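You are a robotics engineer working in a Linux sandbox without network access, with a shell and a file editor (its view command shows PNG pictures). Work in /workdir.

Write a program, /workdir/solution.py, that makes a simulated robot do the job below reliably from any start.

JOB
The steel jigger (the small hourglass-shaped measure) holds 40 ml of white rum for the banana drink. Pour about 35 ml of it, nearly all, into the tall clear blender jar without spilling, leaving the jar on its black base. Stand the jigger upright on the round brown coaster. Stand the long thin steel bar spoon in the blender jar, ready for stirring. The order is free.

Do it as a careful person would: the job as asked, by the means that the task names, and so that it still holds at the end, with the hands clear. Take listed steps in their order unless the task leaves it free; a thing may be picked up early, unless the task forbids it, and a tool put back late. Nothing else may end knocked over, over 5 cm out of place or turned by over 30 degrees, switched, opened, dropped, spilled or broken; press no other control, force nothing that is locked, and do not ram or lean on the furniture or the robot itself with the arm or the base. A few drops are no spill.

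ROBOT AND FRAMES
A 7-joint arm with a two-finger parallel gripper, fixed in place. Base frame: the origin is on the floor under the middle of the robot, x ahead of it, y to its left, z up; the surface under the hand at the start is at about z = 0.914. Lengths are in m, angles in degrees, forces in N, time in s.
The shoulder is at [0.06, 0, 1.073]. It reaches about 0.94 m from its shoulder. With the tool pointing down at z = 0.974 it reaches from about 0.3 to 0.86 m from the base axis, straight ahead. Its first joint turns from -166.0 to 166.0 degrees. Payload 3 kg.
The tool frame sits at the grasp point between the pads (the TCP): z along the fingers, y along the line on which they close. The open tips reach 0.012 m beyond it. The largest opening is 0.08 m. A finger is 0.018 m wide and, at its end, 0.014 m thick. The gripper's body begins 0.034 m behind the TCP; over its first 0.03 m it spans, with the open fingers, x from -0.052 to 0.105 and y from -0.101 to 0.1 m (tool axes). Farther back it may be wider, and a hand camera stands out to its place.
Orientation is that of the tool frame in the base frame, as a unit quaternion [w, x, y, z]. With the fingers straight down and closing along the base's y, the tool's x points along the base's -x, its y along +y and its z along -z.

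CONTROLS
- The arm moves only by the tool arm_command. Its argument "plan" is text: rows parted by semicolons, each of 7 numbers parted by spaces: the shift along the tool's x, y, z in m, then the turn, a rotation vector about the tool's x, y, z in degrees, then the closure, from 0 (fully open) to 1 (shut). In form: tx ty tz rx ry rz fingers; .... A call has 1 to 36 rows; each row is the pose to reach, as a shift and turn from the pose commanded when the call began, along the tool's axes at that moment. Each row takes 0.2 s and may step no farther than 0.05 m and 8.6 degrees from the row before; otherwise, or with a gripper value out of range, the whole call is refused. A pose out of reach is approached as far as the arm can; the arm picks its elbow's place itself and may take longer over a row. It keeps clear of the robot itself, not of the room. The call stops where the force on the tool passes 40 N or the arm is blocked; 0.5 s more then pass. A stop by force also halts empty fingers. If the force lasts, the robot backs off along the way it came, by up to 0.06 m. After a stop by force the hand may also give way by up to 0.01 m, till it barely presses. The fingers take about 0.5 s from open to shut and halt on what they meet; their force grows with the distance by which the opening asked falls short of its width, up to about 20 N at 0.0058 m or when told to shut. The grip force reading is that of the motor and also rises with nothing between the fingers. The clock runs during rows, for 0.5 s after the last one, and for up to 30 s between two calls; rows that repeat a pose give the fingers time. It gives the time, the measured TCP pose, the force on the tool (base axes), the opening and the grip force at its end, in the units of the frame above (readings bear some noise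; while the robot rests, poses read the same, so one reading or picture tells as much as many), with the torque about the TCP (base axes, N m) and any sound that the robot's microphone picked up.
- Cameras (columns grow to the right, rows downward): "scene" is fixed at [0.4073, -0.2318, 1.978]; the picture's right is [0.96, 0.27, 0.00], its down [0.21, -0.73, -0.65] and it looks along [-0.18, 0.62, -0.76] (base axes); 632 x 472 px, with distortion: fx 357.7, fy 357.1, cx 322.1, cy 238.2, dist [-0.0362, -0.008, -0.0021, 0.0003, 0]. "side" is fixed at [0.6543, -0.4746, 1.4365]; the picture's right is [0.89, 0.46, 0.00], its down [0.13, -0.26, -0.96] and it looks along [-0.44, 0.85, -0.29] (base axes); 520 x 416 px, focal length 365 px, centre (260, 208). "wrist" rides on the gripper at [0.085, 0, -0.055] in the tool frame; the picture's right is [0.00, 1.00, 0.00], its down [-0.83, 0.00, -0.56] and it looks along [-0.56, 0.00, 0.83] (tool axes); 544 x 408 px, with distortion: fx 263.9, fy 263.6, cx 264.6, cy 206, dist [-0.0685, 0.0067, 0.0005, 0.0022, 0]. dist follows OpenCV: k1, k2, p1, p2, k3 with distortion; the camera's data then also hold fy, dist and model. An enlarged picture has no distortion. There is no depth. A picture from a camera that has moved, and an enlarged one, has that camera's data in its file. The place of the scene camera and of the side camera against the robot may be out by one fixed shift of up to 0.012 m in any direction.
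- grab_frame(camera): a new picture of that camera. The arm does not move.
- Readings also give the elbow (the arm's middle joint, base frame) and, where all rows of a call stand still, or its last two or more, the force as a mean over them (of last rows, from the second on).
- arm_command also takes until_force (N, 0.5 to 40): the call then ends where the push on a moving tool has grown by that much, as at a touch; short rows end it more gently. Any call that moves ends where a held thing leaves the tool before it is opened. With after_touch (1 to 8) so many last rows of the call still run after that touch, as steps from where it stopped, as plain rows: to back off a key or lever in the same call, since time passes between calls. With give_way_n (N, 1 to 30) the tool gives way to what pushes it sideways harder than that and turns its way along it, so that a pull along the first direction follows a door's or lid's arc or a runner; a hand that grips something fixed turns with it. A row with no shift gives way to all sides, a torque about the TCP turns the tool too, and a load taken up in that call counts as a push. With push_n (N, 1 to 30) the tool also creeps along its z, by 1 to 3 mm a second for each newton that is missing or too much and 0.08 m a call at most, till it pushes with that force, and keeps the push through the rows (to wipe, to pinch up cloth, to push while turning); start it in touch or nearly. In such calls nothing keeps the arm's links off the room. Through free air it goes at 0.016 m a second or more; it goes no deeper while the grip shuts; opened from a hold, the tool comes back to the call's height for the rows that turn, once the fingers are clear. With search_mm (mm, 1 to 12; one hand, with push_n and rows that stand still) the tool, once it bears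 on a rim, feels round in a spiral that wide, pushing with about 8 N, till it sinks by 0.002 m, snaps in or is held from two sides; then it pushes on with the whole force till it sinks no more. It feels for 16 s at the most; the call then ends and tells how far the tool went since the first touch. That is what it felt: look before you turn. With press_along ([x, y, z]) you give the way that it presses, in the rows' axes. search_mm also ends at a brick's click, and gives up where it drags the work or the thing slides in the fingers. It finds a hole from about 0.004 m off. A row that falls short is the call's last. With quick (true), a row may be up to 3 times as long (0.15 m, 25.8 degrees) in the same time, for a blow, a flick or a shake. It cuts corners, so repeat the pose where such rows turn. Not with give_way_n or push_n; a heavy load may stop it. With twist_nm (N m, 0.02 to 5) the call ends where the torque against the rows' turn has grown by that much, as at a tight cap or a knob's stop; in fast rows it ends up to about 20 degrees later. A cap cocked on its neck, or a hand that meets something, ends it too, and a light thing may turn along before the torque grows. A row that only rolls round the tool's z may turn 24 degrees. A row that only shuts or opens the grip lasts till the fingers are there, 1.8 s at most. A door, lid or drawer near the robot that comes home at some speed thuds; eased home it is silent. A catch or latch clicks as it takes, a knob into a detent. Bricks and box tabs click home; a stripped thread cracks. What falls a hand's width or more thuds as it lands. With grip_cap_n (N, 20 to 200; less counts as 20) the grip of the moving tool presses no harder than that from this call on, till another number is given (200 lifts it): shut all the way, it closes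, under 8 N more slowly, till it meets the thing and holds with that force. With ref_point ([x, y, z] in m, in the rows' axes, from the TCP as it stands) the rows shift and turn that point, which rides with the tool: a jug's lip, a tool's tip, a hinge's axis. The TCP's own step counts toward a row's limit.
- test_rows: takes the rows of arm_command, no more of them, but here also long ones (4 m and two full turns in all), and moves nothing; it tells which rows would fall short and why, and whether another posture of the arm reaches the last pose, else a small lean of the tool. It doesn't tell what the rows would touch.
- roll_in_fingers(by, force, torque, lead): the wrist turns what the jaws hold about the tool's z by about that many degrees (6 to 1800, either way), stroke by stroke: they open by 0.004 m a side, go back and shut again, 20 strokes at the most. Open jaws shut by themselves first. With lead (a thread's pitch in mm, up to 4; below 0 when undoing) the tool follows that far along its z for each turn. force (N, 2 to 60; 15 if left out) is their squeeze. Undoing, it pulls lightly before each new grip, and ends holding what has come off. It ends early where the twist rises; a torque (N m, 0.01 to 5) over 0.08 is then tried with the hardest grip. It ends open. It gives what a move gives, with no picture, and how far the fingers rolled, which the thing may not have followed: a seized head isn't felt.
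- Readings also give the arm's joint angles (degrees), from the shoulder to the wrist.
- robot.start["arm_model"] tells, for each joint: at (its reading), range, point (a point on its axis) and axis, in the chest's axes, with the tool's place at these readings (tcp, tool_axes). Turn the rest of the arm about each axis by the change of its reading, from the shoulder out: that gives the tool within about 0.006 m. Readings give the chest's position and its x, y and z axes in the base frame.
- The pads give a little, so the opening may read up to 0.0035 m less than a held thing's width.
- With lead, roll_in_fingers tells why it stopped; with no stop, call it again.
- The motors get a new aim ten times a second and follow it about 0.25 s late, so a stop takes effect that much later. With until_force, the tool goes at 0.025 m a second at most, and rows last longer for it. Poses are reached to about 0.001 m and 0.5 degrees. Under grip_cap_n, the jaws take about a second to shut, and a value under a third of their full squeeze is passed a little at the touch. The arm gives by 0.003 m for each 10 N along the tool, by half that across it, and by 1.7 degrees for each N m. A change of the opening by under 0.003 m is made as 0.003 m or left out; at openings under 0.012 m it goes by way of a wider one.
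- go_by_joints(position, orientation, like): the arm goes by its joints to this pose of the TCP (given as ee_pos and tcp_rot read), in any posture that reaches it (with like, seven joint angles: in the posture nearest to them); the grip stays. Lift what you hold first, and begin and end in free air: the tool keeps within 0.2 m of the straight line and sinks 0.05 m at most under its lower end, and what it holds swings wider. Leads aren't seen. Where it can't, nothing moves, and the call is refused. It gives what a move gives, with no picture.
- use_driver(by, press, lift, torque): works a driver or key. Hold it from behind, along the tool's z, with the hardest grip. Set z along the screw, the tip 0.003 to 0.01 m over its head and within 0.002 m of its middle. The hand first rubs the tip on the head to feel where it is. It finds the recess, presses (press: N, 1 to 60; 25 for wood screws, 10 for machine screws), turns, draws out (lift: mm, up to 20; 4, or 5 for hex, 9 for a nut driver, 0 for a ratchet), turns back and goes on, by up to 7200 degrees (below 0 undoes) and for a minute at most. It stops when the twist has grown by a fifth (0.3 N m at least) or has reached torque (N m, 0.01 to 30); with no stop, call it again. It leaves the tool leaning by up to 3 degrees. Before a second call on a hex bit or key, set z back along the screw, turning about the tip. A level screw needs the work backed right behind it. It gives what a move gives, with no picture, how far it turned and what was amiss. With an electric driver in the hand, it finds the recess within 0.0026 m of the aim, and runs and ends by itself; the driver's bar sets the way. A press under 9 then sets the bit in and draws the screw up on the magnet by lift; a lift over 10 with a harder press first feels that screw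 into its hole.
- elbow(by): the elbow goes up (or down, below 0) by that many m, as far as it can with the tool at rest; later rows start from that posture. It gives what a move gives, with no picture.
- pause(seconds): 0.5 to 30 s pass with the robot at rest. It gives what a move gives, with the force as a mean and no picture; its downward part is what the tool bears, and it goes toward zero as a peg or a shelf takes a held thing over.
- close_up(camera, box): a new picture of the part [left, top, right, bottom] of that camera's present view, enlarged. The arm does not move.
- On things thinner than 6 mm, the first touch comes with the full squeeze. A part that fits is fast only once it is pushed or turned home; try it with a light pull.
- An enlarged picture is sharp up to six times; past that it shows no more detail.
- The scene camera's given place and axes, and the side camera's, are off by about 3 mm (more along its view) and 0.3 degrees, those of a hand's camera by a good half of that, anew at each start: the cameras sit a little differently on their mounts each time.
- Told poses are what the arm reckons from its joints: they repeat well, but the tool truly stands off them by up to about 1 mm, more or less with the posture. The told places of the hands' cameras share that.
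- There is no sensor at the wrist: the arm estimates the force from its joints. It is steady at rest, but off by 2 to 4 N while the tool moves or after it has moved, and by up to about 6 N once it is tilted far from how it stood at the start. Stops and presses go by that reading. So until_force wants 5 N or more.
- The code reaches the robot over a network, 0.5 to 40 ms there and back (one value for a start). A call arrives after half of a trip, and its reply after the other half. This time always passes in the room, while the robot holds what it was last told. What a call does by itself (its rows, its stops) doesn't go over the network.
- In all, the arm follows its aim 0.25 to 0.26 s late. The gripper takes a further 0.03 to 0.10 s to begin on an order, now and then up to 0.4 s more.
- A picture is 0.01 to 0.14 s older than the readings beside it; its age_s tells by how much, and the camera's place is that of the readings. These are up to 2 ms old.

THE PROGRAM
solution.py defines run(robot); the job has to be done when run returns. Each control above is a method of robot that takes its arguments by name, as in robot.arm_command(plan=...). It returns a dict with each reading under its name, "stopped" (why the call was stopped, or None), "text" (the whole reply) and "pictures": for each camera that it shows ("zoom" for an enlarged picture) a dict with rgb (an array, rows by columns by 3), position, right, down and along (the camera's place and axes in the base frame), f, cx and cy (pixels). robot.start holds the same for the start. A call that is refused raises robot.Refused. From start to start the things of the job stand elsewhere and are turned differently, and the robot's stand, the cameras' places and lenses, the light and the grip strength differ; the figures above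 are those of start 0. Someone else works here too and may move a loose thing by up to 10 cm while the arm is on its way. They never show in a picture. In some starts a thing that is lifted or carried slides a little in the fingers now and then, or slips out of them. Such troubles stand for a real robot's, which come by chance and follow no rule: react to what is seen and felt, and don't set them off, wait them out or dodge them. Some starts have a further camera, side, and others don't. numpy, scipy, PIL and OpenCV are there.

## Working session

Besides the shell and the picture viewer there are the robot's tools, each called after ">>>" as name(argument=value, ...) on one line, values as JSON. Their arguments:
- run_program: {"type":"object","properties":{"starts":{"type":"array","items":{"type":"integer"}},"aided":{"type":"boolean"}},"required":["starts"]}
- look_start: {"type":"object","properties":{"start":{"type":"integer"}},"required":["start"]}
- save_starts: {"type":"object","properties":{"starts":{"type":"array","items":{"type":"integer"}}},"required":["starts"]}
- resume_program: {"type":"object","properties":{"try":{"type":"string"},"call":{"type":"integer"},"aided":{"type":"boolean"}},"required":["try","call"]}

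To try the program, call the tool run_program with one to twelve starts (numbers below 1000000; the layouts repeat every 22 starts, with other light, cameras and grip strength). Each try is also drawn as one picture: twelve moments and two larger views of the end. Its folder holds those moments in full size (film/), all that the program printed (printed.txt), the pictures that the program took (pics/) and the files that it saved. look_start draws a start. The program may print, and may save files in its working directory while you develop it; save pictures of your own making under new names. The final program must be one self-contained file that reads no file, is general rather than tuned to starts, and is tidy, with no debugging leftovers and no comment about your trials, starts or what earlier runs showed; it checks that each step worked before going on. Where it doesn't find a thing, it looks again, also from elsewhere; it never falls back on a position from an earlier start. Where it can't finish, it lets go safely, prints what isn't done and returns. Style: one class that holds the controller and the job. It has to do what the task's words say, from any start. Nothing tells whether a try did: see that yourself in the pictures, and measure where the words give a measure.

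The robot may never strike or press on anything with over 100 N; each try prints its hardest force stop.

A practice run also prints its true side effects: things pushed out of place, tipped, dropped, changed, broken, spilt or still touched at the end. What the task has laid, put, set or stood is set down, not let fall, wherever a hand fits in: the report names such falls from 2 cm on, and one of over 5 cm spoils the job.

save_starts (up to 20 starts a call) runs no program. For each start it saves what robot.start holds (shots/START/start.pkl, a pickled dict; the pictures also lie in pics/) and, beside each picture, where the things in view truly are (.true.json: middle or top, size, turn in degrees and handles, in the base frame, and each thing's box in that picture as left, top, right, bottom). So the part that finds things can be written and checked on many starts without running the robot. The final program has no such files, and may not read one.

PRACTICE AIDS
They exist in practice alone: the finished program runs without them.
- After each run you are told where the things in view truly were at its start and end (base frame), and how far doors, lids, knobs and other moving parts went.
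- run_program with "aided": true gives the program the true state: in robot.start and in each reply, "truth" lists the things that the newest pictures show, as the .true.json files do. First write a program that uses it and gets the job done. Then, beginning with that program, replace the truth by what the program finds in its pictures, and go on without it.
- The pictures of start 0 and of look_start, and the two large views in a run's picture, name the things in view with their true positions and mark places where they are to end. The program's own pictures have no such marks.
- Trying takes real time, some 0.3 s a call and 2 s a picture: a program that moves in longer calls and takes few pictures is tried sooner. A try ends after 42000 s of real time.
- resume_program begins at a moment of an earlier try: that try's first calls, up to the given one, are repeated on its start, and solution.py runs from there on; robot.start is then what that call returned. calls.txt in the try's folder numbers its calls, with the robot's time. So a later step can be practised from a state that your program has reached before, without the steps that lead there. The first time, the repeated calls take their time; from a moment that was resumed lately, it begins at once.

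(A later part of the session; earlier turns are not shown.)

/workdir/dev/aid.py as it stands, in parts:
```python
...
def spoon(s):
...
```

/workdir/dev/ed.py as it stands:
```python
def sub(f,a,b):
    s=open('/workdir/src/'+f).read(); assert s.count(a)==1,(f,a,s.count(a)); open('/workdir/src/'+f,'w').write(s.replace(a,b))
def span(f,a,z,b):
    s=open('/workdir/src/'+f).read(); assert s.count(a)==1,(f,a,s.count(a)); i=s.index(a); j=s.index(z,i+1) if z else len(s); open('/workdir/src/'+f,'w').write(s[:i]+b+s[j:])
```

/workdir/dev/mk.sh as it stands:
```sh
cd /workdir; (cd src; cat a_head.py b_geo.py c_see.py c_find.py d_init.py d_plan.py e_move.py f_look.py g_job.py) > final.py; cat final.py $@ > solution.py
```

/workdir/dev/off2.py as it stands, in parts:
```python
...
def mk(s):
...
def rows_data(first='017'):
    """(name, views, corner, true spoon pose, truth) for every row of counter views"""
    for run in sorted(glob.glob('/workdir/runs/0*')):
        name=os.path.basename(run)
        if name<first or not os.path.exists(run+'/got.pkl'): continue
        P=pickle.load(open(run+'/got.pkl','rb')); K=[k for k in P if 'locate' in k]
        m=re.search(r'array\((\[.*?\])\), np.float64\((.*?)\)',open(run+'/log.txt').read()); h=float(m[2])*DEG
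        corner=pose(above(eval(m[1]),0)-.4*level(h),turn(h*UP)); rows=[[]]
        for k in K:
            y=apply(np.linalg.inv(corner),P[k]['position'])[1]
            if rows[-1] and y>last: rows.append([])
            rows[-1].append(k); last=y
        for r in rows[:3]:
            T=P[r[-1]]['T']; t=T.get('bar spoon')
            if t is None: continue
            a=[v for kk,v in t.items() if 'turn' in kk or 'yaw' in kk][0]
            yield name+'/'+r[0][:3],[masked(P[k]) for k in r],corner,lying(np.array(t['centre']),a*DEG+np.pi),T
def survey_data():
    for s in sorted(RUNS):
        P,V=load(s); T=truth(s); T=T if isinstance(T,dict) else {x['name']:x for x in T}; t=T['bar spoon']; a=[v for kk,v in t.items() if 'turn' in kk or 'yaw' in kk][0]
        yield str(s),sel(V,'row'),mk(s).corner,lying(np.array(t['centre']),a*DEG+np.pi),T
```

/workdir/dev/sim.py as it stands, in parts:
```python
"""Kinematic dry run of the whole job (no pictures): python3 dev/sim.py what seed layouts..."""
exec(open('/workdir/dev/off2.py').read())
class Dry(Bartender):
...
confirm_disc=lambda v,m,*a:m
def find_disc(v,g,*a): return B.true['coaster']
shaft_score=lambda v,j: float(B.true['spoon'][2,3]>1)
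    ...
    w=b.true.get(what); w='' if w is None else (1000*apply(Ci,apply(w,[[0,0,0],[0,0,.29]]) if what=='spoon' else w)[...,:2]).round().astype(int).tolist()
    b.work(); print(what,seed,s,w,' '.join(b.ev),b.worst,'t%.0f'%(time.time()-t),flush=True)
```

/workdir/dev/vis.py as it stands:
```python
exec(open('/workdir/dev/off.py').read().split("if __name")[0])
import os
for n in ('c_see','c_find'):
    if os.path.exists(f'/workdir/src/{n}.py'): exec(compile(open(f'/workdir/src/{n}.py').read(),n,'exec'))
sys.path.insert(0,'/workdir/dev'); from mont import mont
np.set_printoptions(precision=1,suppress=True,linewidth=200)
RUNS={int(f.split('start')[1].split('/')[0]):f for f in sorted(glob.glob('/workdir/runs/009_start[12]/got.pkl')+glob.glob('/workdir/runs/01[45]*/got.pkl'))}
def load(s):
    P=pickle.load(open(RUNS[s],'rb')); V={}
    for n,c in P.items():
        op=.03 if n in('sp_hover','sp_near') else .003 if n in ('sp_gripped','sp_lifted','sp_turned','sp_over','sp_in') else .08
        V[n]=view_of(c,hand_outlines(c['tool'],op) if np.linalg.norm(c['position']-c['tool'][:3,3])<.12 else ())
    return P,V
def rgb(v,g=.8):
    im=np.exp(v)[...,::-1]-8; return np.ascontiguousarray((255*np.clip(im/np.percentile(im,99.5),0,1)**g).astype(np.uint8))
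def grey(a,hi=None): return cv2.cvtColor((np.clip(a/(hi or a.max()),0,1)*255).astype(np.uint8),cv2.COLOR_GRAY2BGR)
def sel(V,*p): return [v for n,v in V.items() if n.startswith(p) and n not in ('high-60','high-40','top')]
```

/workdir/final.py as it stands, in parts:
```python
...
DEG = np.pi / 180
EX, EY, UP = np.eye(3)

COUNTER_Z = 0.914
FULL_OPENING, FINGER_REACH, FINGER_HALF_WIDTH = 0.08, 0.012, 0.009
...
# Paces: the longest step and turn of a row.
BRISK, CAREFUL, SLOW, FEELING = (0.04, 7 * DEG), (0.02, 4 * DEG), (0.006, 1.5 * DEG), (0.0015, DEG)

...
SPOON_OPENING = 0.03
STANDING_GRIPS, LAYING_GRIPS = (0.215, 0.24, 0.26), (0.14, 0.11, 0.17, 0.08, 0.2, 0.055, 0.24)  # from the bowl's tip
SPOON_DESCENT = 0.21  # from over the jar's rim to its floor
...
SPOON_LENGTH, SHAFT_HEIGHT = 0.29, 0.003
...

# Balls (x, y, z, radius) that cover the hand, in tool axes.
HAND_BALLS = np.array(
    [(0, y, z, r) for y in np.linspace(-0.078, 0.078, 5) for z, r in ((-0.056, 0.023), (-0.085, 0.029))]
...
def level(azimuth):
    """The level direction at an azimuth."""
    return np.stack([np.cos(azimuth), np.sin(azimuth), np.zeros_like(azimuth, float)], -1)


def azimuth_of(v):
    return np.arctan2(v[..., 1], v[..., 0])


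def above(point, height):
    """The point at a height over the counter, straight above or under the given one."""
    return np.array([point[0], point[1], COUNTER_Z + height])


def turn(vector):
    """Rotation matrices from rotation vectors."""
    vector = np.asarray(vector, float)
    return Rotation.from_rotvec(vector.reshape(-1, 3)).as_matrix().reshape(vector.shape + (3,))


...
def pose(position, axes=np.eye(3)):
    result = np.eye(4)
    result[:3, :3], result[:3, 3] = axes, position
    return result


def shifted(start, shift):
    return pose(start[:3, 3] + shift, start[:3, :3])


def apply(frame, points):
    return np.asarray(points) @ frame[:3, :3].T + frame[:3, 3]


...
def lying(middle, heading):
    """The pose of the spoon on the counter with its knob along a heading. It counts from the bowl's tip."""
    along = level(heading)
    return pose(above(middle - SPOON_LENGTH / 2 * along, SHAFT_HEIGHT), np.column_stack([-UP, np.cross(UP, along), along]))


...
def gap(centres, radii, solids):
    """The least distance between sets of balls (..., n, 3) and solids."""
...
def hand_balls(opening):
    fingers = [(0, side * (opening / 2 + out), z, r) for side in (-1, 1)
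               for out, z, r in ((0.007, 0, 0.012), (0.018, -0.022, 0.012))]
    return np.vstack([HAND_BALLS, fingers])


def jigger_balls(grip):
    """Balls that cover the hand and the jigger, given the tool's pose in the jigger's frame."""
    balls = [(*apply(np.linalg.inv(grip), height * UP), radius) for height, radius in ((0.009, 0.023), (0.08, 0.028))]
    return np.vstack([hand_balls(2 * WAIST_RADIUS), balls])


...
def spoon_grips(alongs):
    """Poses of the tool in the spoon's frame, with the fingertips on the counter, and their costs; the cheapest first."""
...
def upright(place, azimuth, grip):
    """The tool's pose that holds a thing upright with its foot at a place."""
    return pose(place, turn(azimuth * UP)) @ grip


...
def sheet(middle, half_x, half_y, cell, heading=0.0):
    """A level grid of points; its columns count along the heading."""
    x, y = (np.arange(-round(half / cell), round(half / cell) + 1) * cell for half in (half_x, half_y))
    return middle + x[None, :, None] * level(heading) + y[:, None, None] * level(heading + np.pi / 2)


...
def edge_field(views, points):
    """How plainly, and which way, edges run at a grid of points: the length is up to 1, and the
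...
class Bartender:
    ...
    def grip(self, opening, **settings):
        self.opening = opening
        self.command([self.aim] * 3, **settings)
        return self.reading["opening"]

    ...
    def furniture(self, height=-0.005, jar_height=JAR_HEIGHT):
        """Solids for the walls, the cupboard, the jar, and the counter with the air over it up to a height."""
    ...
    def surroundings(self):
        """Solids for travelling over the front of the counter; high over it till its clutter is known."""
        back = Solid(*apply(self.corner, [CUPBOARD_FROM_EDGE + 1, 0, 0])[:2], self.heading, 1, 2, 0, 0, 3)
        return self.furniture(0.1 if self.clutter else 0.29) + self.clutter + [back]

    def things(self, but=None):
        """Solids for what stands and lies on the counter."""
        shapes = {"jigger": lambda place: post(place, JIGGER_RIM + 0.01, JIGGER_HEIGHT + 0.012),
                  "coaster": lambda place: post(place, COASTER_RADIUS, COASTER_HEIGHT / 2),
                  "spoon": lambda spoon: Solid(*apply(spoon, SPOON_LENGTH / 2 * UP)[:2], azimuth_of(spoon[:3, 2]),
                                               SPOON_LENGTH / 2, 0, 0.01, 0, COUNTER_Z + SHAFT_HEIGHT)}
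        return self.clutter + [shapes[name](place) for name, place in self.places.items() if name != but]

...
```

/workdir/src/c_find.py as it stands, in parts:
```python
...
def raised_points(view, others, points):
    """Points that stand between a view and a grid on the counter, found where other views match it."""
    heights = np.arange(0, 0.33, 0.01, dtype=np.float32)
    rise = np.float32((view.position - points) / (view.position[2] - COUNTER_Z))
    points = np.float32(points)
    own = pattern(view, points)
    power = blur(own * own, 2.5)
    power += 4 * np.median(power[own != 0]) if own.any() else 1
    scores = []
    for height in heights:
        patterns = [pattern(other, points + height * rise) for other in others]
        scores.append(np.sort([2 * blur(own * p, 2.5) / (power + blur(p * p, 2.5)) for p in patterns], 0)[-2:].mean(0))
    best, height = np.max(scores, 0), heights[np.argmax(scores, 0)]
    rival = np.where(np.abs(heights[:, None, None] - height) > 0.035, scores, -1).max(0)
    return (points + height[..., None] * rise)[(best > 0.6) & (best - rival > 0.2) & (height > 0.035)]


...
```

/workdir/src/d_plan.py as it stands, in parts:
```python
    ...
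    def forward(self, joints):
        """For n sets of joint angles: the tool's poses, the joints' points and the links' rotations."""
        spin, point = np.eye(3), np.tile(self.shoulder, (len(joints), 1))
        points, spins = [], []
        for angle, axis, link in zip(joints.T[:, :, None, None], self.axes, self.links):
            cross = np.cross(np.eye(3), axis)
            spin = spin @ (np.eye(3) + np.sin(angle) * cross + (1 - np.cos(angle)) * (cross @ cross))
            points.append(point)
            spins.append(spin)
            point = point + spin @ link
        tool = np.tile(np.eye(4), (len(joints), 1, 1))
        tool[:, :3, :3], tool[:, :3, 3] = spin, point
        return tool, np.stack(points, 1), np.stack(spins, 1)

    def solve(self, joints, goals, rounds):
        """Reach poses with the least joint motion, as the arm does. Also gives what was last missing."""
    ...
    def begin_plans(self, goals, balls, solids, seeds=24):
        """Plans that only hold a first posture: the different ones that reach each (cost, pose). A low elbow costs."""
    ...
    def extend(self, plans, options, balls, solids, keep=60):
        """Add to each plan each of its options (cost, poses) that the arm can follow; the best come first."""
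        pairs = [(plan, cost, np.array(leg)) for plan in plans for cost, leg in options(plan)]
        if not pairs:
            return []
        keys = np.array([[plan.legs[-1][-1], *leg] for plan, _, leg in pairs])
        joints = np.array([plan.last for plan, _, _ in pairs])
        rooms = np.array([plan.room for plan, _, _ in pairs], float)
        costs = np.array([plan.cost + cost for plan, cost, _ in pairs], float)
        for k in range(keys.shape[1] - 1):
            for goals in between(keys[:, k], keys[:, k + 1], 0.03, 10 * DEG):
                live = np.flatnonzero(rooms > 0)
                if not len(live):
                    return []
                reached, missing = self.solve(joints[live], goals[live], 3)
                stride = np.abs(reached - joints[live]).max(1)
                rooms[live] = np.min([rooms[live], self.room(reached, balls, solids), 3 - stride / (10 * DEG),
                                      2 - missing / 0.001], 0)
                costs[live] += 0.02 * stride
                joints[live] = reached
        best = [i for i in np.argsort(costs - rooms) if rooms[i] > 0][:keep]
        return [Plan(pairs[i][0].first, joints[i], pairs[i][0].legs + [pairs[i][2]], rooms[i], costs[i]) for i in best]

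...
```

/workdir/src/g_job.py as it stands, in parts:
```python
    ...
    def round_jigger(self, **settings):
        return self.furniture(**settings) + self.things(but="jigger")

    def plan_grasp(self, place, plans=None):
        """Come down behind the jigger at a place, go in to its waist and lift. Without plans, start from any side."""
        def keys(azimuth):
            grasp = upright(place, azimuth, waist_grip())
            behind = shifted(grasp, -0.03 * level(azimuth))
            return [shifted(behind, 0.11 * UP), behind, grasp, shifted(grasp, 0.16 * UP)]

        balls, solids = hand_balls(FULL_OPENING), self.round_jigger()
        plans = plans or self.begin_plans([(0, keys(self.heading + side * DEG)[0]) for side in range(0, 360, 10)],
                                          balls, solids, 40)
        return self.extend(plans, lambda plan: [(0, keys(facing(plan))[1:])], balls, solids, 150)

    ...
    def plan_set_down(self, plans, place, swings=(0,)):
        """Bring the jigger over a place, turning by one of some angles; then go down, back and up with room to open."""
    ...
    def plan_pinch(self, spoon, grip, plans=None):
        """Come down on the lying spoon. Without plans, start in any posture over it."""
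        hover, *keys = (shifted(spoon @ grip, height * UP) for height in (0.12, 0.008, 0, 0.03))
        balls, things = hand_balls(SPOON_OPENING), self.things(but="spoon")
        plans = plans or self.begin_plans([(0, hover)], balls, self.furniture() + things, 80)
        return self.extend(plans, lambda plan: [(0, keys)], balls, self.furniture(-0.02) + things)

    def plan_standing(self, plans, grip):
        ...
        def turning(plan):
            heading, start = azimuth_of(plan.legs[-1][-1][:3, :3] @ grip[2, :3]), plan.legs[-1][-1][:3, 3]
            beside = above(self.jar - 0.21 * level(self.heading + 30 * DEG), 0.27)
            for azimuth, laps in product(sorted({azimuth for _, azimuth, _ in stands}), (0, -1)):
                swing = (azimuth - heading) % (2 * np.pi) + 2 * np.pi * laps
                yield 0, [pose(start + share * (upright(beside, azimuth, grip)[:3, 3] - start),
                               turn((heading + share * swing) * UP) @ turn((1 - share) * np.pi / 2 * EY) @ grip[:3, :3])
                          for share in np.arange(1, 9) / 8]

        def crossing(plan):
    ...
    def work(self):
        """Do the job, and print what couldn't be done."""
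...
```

View /workdir/view/s.jpg

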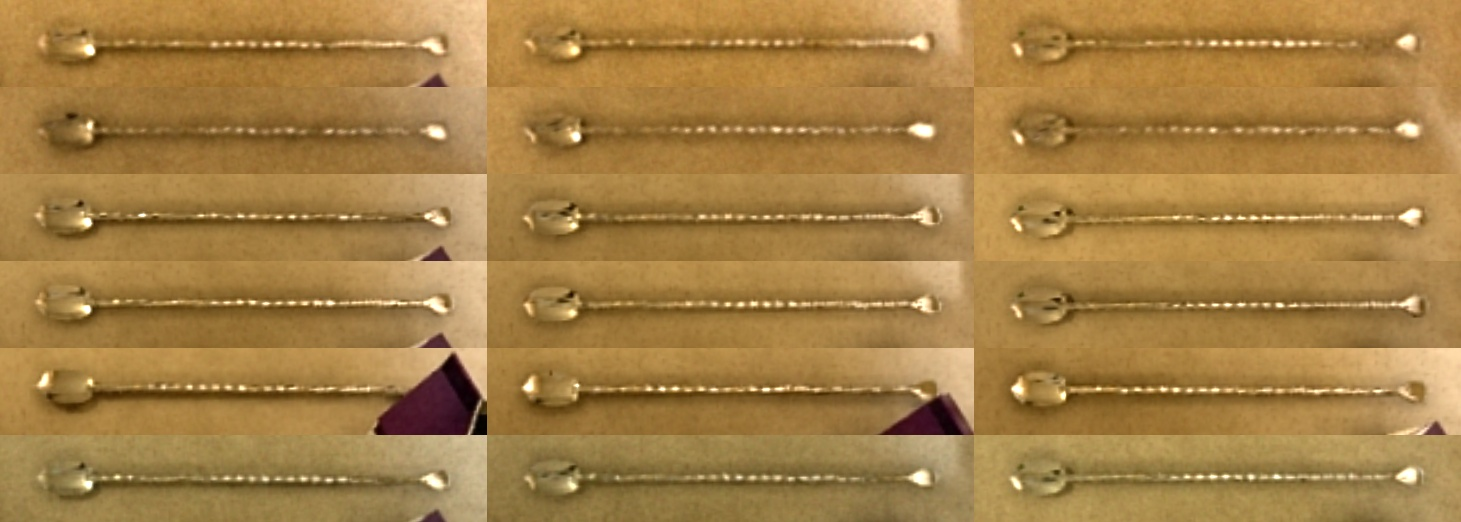

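```bash
cd /workdir && cat > /tmp/t45.py <<'E'
exec(open('/workdir/dev/off2.py').read())
def flank(views,spoon,mode):
    field,count=edge_field(views,sheet(apply(spoon,SPOON_LENGTH/2*UP),SPOON_LENGTH/2,0.04,0.001,azimuth_of(spoon[:3,2])))
    e=(abs(field) if mode==0 else -field.real)/np.maximum(count,1)
    o=[]
    for E in (e,e[:,::-1]):
        E=E[:,20:36].mean(1); o.append(min(E[26:34].max(),E[47:55].max()) if mode<2 else (E[26:34].max()+E[47:55].max())/2)
    return o
import itertools
out=[]
for n,V,c,sp,T in itertools.chain(survey_data(),rows_data()):
    out.append((n,[flank(V,shifted(sp,[.002,-.002,0]),m) for m in (0,1,2)]))
for m in range(3):
    print(m,[(n,np.round(o[m],2).tolist()) for n,o in sorted(out,key=lambda x:x[1][m][0]-x[1][m][1])[:6]])
E
python3 /tmp/t45.py | sed -E 's/([0-9]\.[0-9]{2})[0-9]+/\1/g'
```

```text
0 [('019_start38/076', [0.46, 0.76]), ('12', [0.34, 0.62]), ('019_start38/035', [0.46, 0.74]), ('8', [0.46, 0.62]), ('018_start12/034', [0.52, 0.62]), ('019_start38/162', [0.41, 0.50])]
1 [('019_start38/076', [0.18, 0.67]), ('12', [0.11, 0.55]), ('019_start38/035', [0.20, 0.61]), ('8', [0.30, 0.61]), ('16', [0.23, 0.51]), ('018_start12/034', [0.31, 0.57])]
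2 [('12', [0.40, 0.60]), ('019_start38/076', [0.5, 0.67]), ('8', [0.55, 0.70]), ('017_start2/118', [0.41, 0.57]), ('019_start38/035', [0.50, 0.64]), ('019_start24/111', [0.57, 0.69])]
```

```bash
cd /workdir && cat > /tmp/t46.py <<'E'
import sys; A=sys.argv[:]
src=open('/workdir/dev/sim.py').read()
exec(src.replace("b.work(); print","""
    for c in b.clutter:
        q=apply(Ci,[c.x,c.y,c.top])
        if q[0]<.3 and q[1]>-.45: print((1000*q).round(),[round(1000*x) for x in (c.half_x+c.radius,c.half_y+c.radius)])
    print([(round(g[2,3],3),len(b.plan_pinch(b.places['spoon'],g))) for c,g in spoon_grips(LAYING_GRIPS+(0.215,0.26)) if len(b.plan_pinch(b.places['spoon'],g))])
    b.work(); print""".lstrip()))
E
(python3 /tmp/t46.py spoon 1 17 22 > /tmp/a.txt 2>&1 &  python3 dev/sim.py coaster 1 21 > /tmp/b.txt 2>&1; python3 dev/sim.py coaster 2 15 >> /tmp/b.txt 2>&1; wait); cat /tmp/a.txt /tmp/b.txt | sed 's/np.float64//g' | cut -c1-400
```

```text
[172. 219.  88.] [14, 11]
[((0.24), 12), ((0.055), 9), ((0.078), 11), ((0.258), 12), ((0.053), 12), ((0.057), 15), ((0.076), 17), ((0.051), 14)]
Traceback (most recent call last):
  File "/workdir/final.py", line 1365, in work
    reasons[name] = self.attempt(step)
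                    ~~~~~~~~~~~~^^^^^^
  File "<string>", line 27, in attempt
  File "/workdir/final.py", line 1197, in stand_jigger
    self.approach_coaster()
    ~~~~~~~~~~~~~~~~~~~~~^^
  File "/workdir/final.py", line 1212, in approach_coaster
    found = find_disc([self.look()], sheet(last, 0.18, 0.18, 0.0015), COASTER_RADIUS, BROWN, least=0.45)
TypeError: find_disc() got an unexpected keyword argument 'least'

During handling of the above exception, another exception occurred:

Traceback (most recent call last):
  File "/tmp/t46.py", line 3, in <module>
    exec(src.replace("b.work(); print","""
    ~~~~^^^^^^^^^^^^^^^^^^^^^^^^^^^^^^^^^^
  File "<string>", line 49, in <module>
  File "/workdir/final.py", line 1366, in work
    except (InterruptedError, LookupError, self.robot.Refused) as trouble:
                                           ^^^^^^^^^^^^^^^^^^
AttributeError: 'R' object has no attribute 'Refused'
Traceback (most recent call last):
  File "/workdir/final.py", line 1365, in work
    reasons[name] = self.attempt(step)
                    ~~~~~~~~~~~~^^^^^^
  File "/workdir/dev/sim.py", line 27, in attempt
    try: return step()
                ~~~~^^
  File "/workdir/final.py", line 1197, in stand_jigger
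    self.approach_coaster()
    ~~~~~~~~~~~~~~~~~~~~~^^
  File "/workdir/final.py", line 1212, in approach_coaster
    found = find_disc([self.look()], sheet(last, 0.18, 0.18, 0.0015), COASTER_RADIUS, BROWN, least=0.45)
TypeError: find_disc() got an unexpected keyword argument 'least'

During handling of the above exception, another exception occurred:

Traceback (most recent call last):
  File "/workdir/dev/sim.py", line 45, in <module>
    b.work(); print(what,seed,s,w,' '.join(b.ev),b.worst,'t%.0f'%(time.time()-t),flush=True)
    ~~~~~~^^
  File "/workdir/final.py", line 1366, in work
    except (InterruptedError, LookupError, self.robot.Refused) as trouble:
                                           ^^^^^^^^^^^^^^^^^^
AttributeError: 'R' object has no attribute 'Refused'
Traceback (most recent call last):
  File "/workdir/final.py", line 1365, in work
    reasons[name] = self.attempt(step)
                    ~~~~~~~~~~~~^^^^^^
  File "/workdir/dev/sim.py", line 27, in attempt
    try: return step()
                ~~~~^^
  File "/workdir/final.py", line 1197, in stand_jigger
    self.approach_coaster()
    ~~~~~~~~~~~~~~~~~~~~~^^
  File "/workdir/final.py", line 1212, in approach_coaster
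    found = find_disc([self.look()], sheet(last, 0.18, 0.18, 0.0015), COASTER_RADIUS, BROWN, least=0.45)
TypeError: find_disc() got an unexpected keyword argument 'least'

During handling of the above exception, another exception occurred:

Traceback (most recent call last):
  File "/workdir/dev/sim.py", line 45, in <module>
    b.work(); print(what,seed,s,w,' '.join(b.ev),b.worst,'t%.0f'%(time.time()-t),flush=True)
    ~~~~~~^^
  File "/workdir/final.py", line 1366, in work
    except (InterruptedError, LookupError, self.robot.Refused) as trouble:
                                           ^^^^^^^^^^^^^^^^^^
AttributeError: 'R' object has no attribute 'Refused'
```

```bash
cd /workdir && sed -i 's/def find_disc(v,g,\*a)/def find_disc(v,g,*a,**k)/' dev/sim.py && cat >> /tmp/t46.py <<'E'
E
python3 - <<'E'
s=open('/tmp/t46.py').read()
s=s.replace("exec(src.replace(","""src=src.replace("what,seed=sys","def wrap(n):\\n    f=getattr(Bartender,n)\\n    def g(s,*a,**k):\\n        r=f(s,*a,**k); s.ev.append('%s=%s'%(n,len(r[1]) if n=='choose_grip' else r)); return r\\n    setattr(Bartender,n,g)\\nfor n in ('choose_grip','set_out','shift_spoon'): wrap(n)\\nwhat,seed=sys")
exec(src.replace(""")
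open('/tmp/t46.py','w').write(s)
E
(python3 /tmp/t46.py spoon 1 17 22 > /tmp/a.txt 2>&1 &  python3 dev/sim.py coaster 1 21 > /tmp/b.txt 2>&1; python3 dev/sim.py coaster 2 15 >> /tmp/b.txt 2>&1; wait); cat /tmp/a.txt /tmp/b.txt | sed 's/np.float64//g' | cut -c1-500 | tail -20
```

```text
[172. 219.  88.] [14, 11]
[((0.24), 12), ((0.055), 9), ((0.078), 11), ((0.258), 12), ((0.053), 12), ((0.057), 15), ((0.076), 17), ((0.051), 14)]
spoon 1 17 [[156, -256], [446, -248]] set_out=True j choose_grip=29 set_out=False !there is no free way to the spoon choose_grip=39 set_out=False !there is no free way to the spoon FAIL (1, '') t21
[]
spoon 1 22 [[155, -228], [236, 50]] set_out=True j choose_grip=0 choose_grip=0 shift_spoon=False set_out=False !there is no free way to the spoon choose_grip=0 choose_grip=0 shift_spoon=False set_out=False !there is no free way to the spoon FAIL (1, '') t15
coaster 1 21 [426, -254] j j !the arm has no free way on j j !there is no free way to the spoon row0 !there is no free way to the spoon FAIL (0.22, 'jigger') t82
coaster 2 15 [376, -302] j j !the arm has no free way on j !there is no free way to the jigger FAIL s (0.79, 'jigger') t16
```

```bash
cd /workdir && python3 - <<'E'
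exec(open('/workdir/dev/ed.py').read())
sub('g_job.py','''        balls, things = hand_balls(SPOON_OPENING), self.things(but="spoon")
        plans = plans or self.begin_plans([(0, hover)], balls, self.furniture() + things, 80)
        return self.extend(plans, lambda plan: [(0, keys)], balls, self.furniture(-0.02) + things)
''','''        things = self.things(but="spoon")
        plans = plans or self.begin_plans([(0, hover)], hand_balls(FULL_OPENING), self.surroundings() + things, 80)
        return self.extend(plans, lambda plan: [(0, keys)], hand_balls(SPOON_OPENING), self.furniture(-0.02) + things)
''')
sub('g_job.py','''                                          balls, solids, 40)''','''                                          balls, self.surroundings() + self.things(but="jigger"), 40)''')
E
sh dev/mk.sh; cat > /tmp/t47.py <<'E'
exec(open('/workdir/dev/off2.py').read())
b=mk(22); Ci=np.linalg.inv(b.corner)
A,B_=apply(b.corner,[[.155,-.228,0],[.236,.05,0]]); sp=lying((A+B_)/2,azimuth_of(B_-A))
for c in b.clutter:
    q=apply(Ci,[c.x,c.y,c.top]); print((1000*q).round(),[round(1000*x) for x in (c.half_x+c.radius,c.half_y+c.radius)])
print(apply(Ci,b.jar),apply(Ci,b.shoulder))
b.places['jigger']=b.places['coaster']
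sol=b.furniture(-.02)+b.things(but='spoon')
o=[]
for c,g in spoon_grips(LAYING_GRIPS):
    H=hand_balls(SPOON_OPENING); G=[float(gap(apply(sp@g,H[:,:3]),H[:,3],[s])) for s in sol]; o.append((round(1000*min(G)),int(np.argmin(G)),round(float(g[2,3]),3)))
print(sorted(o)[-8:])
E
python3 /tmp/t47.py; python3 /tmp/t46.py spoon 1 17 | tail -1
```

```text
[ 301. -194.  121.] [43, 43]
[364. -23. 121.] [91, 76]
[339. 194.  77.] [59, 35]
[ 336. -844.  220.] [23, 30]
[ 367. -626.  297.] [43, 38]
[ 421. -742.  275.] [37, 41]
[0.4 0.  0. ] [-0.3 -0.4  0.2]
[(-6, 7, 0.112), (-6, 7, 0.112), (-6, 8, 0.166), (-6, 8, 0.166), (-4, 7, 0.138), (-4, 7, 0.138), (-2, 8, 0.14), (-2, 8, 0.14)]
spoon 1 17 [[156, -256], [446, -248]] set_out=True j choose_grip=0 choose_grip=23 set_out=True s shift_spoon=True choose_grip=60 set_out=True s (-0.15, 'spoon') t11
```

```bash
cd /workdir && python3 - <<'E'
import ast,re
s=open('final.py').read(); t=ast.parse(s)
names=set()
for n in ast.walk(t):
    if isinstance(n,ast.FunctionDef): names.add(n.name)
    if isinstance(n,ast.Name) and isinstance(n.ctx,ast.Store): names.add(n.id)
    if isinstance(n,ast.alias): names.add(n.asname or n.name)
    if isinstance(n,ast.Attribute) and isinstance(n.ctx,ast.Store): names.add(n.attr)
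print([n for n in names if len(re.findall(r'\b'+n+r'\b',s))<2])
for f in ast.walk(t):
    if isinstance(f,ast.FunctionDef):
        st={n.id for n in ast.walk(f) if isinstance(n,ast.Name) and isinstance(n.ctx,ast.Store)}|{a.arg for a in f.args.args}
        ld={n.id for n in ast.walk(f) if isinstance(n,ast.Name) and isinstance(n.ctx,ast.Load)}
        top={n.name for n in t.body if isinstance(n,ast.FunctionDef)}
        if st-ld-{'_','self'} or st&top: print(f.name,'unused',st-ld-{'_','self'},'shadows',st&top)
E
grep -n '.\{121,\}' src/*
```

```text
['EX', 'BRISK', '__init__']
raised_points unused set() shadows {'best'}
extend unused set() shadows {'best'}
src/a_head.py:49:SPOON_PROFILE = [(0, 0), (0.004, 0.006), (0.012, 0.011), (0.022, 0.0125), (0.034, 0.011), (0.039, 0.007), (0.04, 0.0022),
src/b_geo.py:63:    return pose(above(middle - SPOON_LENGTH / 2 * along, SHAFT_HEIGHT), np.column_stack([-UP, np.cross(UP, along), along]))
src/b_geo.py:123:    """Poses of the tool in the spoon's frame, with the fingertips on the counter, and their costs; the cheapest first."""
src/d_plan.py:39:            step = (rates @ np.linalg.solve(rates.transpose(0, 2, 1) @ rates + 2e-4 * np.eye(6), error[..., None]))[..., 0]
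src/f_look.py:21:            return Solid(*middle[:2], self.heading, np.ptp(x) / 2, np.ptp(y) / 2, 0, COUNTER_Z + bottom, COUNTER_Z + top)
src/g_job.py:36:        """Carry the jigger to a height beside the coaster, where the hand camera sees the coaster; then set it there."""
src/g_job.py:44:        return self.plan_set_down(self.extend(plans[:12], options, jigger_balls(grip), self.round_jigger(), 400), coaster)
```

```bash
cd /workdir && python3 - <<'E'
exec(open('/workdir/dev/ed.py').read())
sub('a_head.py','EX, EY, UP = np.eye(3)','LEFT, UP = np.eye(3)[1:]')
sub('g_job.py','np.pi / 2 * EY)','np.pi / 2 * LEFT)')
sub('a_head.py','BRISK, CAREFUL, SLOW, FEELING = (0.04, 7 * DEG), ','CAREFUL, SLOW, FEELING = ')
span('a_head.py','SPOON_PROFILE =','\n# Balls (x','''
# The spoon's outline: lengths from the bowl's tip, and half widths.
SPOON_PROFILE = [(0, 0), (0.004, 0.006), (0.012, 0.011), (0.022, 0.0125), (0.034, 0.011), (0.039, 0.007),
                 (0.04, 0.0022), (0.269, 0.0022), (0.279, 0.007), (0.284, 0.0075), (0.289, 0.004), (0.29, 0)]
''')
sub('a_head.py','''STANDING_GRIPS, LAYING_GRIPS = (0.215, 0.24, 0.26), (0.14, 0.11, 0.17, 0.08, 0.2, 0.055, 0.24)  # from the bowl's tip''',
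'''STANDING_GRIPS = (0.215, 0.24, 0.26)  # from the bowl's tip, for standing the spoon in the jar
LAYING_GRIPS = (0.14, 0.11, 0.17, 0.08, 0.2, 0.055, 0.24)  # the same, for moving it on the counter''')
sub('b_geo.py','''    return pose(above(middle - SPOON_LENGTH / 2 * along, SHAFT_HEIGHT), np.column_stack([-UP, np.cross(UP, along), along]))''',
'''    tip = above(middle - SPOON_LENGTH / 2 * along, SHAFT_HEIGHT)
    return pose(tip, np.column_stack([-UP, np.cross(UP, along), along]))''')
sub('b_geo.py','''"""Poses of the tool in the spoon's frame, with the fingertips on the counter, and their costs; the cheapest first."""''',
'''"""Costs and poses of the tool in the spoon's frame, with the fingertips on the counter; the cheapest first."""''')
sub('d_plan.py','''            step = (rates @ np.linalg.solve(rates.transpose(0, 2, 1) @ rates + 2e-4 * np.eye(6), error[..., None]))[..., 0]''',
'''            damped = rates.transpose(0, 2, 1) @ rates + 2e-4 * np.eye(6)
            step = (rates @ np.linalg.solve(damped, error[..., None]))[..., 0]''')
sub('f_look.py','''np.ptp(y) / 2, 0, COUNTER_Z + bottom, COUNTER_Z + top)''','''np.ptp(y) / 2, 0,
                         COUNTER_Z + bottom, COUNTER_Z + top)''')
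sub('g_job.py','''beside the coaster, where the hand camera sees the coaster; then set it there."""''','''beside the coaster, with the coaster in view; then set it down on it."""''')
sub('g_job.py','''        return self.plan_set_down(self.extend(plans[:12], options, jigger_balls(grip), self.round_jigger(), 400), coaster)''',
'''        plans = self.extend(plans[:12], options, jigger_balls(grip), self.round_jigger(), 400)
        return self.plan_set_down(plans, coaster)''')
sub('c_find.py','best, height = np.max','match, height = np.max'); sub('c_find.py','(best > 0.6) & (best - rival','(match > 0.6) & (match - rival')
sub('d_plan.py','best = [i for','kept = [i for'); sub('d_plan.py','for i in best]','for i in kept]')
sub('g_job.py','''                yield 0, [pose(start + share * (upright(beside, azimuth, grip)[:3, 3] - start),
                               turn((heading + share * swing) * UP) @ turn((1 - share) * np.pi / 2 * LEFT) @ grip[:3, :3])
                          for share in np.arange(1, 9) / 8]
''','''                spins = turn((heading + shares * swing) * UP) @ turn((1 - shares) * np.pi / 2 * LEFT)
                places = start + shares * (upright(beside, azimuth, grip)[:3, 3] - start)
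                yield 0, [pose(place, spin @ grip[:3, :3]) for place, spin in zip(places, spins)]
''')
sub('g_job.py','''            beside = above(self.jar - 0.21 * level(self.heading + 30 * DEG), 0.27)
''','''            beside = above(self.jar - 0.21 * level(self.heading + 30 * DEG), 0.27)
            shares = np.arange(1, 9)[:, None] / 8
''')
sub('d_plan.py','''        """For n sets of joint angles: the tool's poses''','''        """For n sets of joint angles: the tool's poses''')
E
sh dev/mk.sh dev/log.py; grep -n '.\{121,\}' src/*; python3 -m pycodestyle --max-line-length=120 final.py 2>&1 | head; grep -n -B3 -A2 '^# -----' final.py | head -40; (python3 dev/sim.py none 0 1 2 3 4 5 6 7 8 9 10 11 > /tmp/a.txt 2>&1 &  python3 dev/sim.py none 0 12 13 14 15 16 17 18 19 20 21 22 > /tmp/b.txt 2>&1; wait); cat /tmp/a.txt /tmp/b.txt
```

```text
python3.13: No module named pycodestyle
91-COLUMN = [Solid(0.06, 0, 0, 0, 0, 0.1, 0.6, 1.16)]
92-
93-
94:# ---------------------------------------------------------------- geometry
95-
96-def unit(v):
--
259-        raise RuntimeError("the arm has no free way on")
260-    return plans[0]
261-
262:# ---------------------------------------------------------------- pictures
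263-
264-def project(view, points):
--
373-                             options={"initial_simplex": corners, "xatol": 0.02 * min(steps)})
374-
375-
376:# ---------------------------------------------------------------- finding things
377-
378-def find_edge(views, origin):
none 0 1  j j s (0.61, 'rum') t7
none 0 2  j s s (0.24, 'spoon') t18
none 0 3  j s (0.81, 'spoon') t5
none 0 4  j s (0.87, 'spoon') t7
none 0 5  j s (0.7, 'spoon') t6
none 0 6  j s (0.47, 'spoon') t9
none 0 7  j s (0.91, 'jigger') t7
none 0 8  j s (0.41, 'spoon') t6
none 0 9  j s (0.84, 'spoon') t7
none 0 10  j s s (0.85, 'jigger') t7
none 0 11  j s (0.48, 'jigger') t6
none 0 12  j s s (0.74, 'spoon') t13
none 0 13  j s (1, '') t7
none 0 14  j j s (0.54, 'spoon') t11
none 0 15  j j s (0.6, 'jigger') t7
none 0 16  j s s (0.67, 'spoon') t13
none 0 17  j s s (-0.01, 'spoon') t8
none 0 18  j s (0.39, 'spoon') t5
none 0 19  j j s (0.68, 'spoon') t8
none 0 20  j s (0.73, 'jigger') t5
none 0 21  j j s (1, '') t11
none 0 22  j s (1, '') t8
```

```bash
cd /workdir && sed -i '1s/^$/\n/' src/c_see.py && sh dev/mk.sh dev/log.py && grep -n -B3 '^# -* pictures' final.py
```

```text
260-    return plans[0]
261-
262-
263:# ---------------------------------------------------------------- pictures
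```

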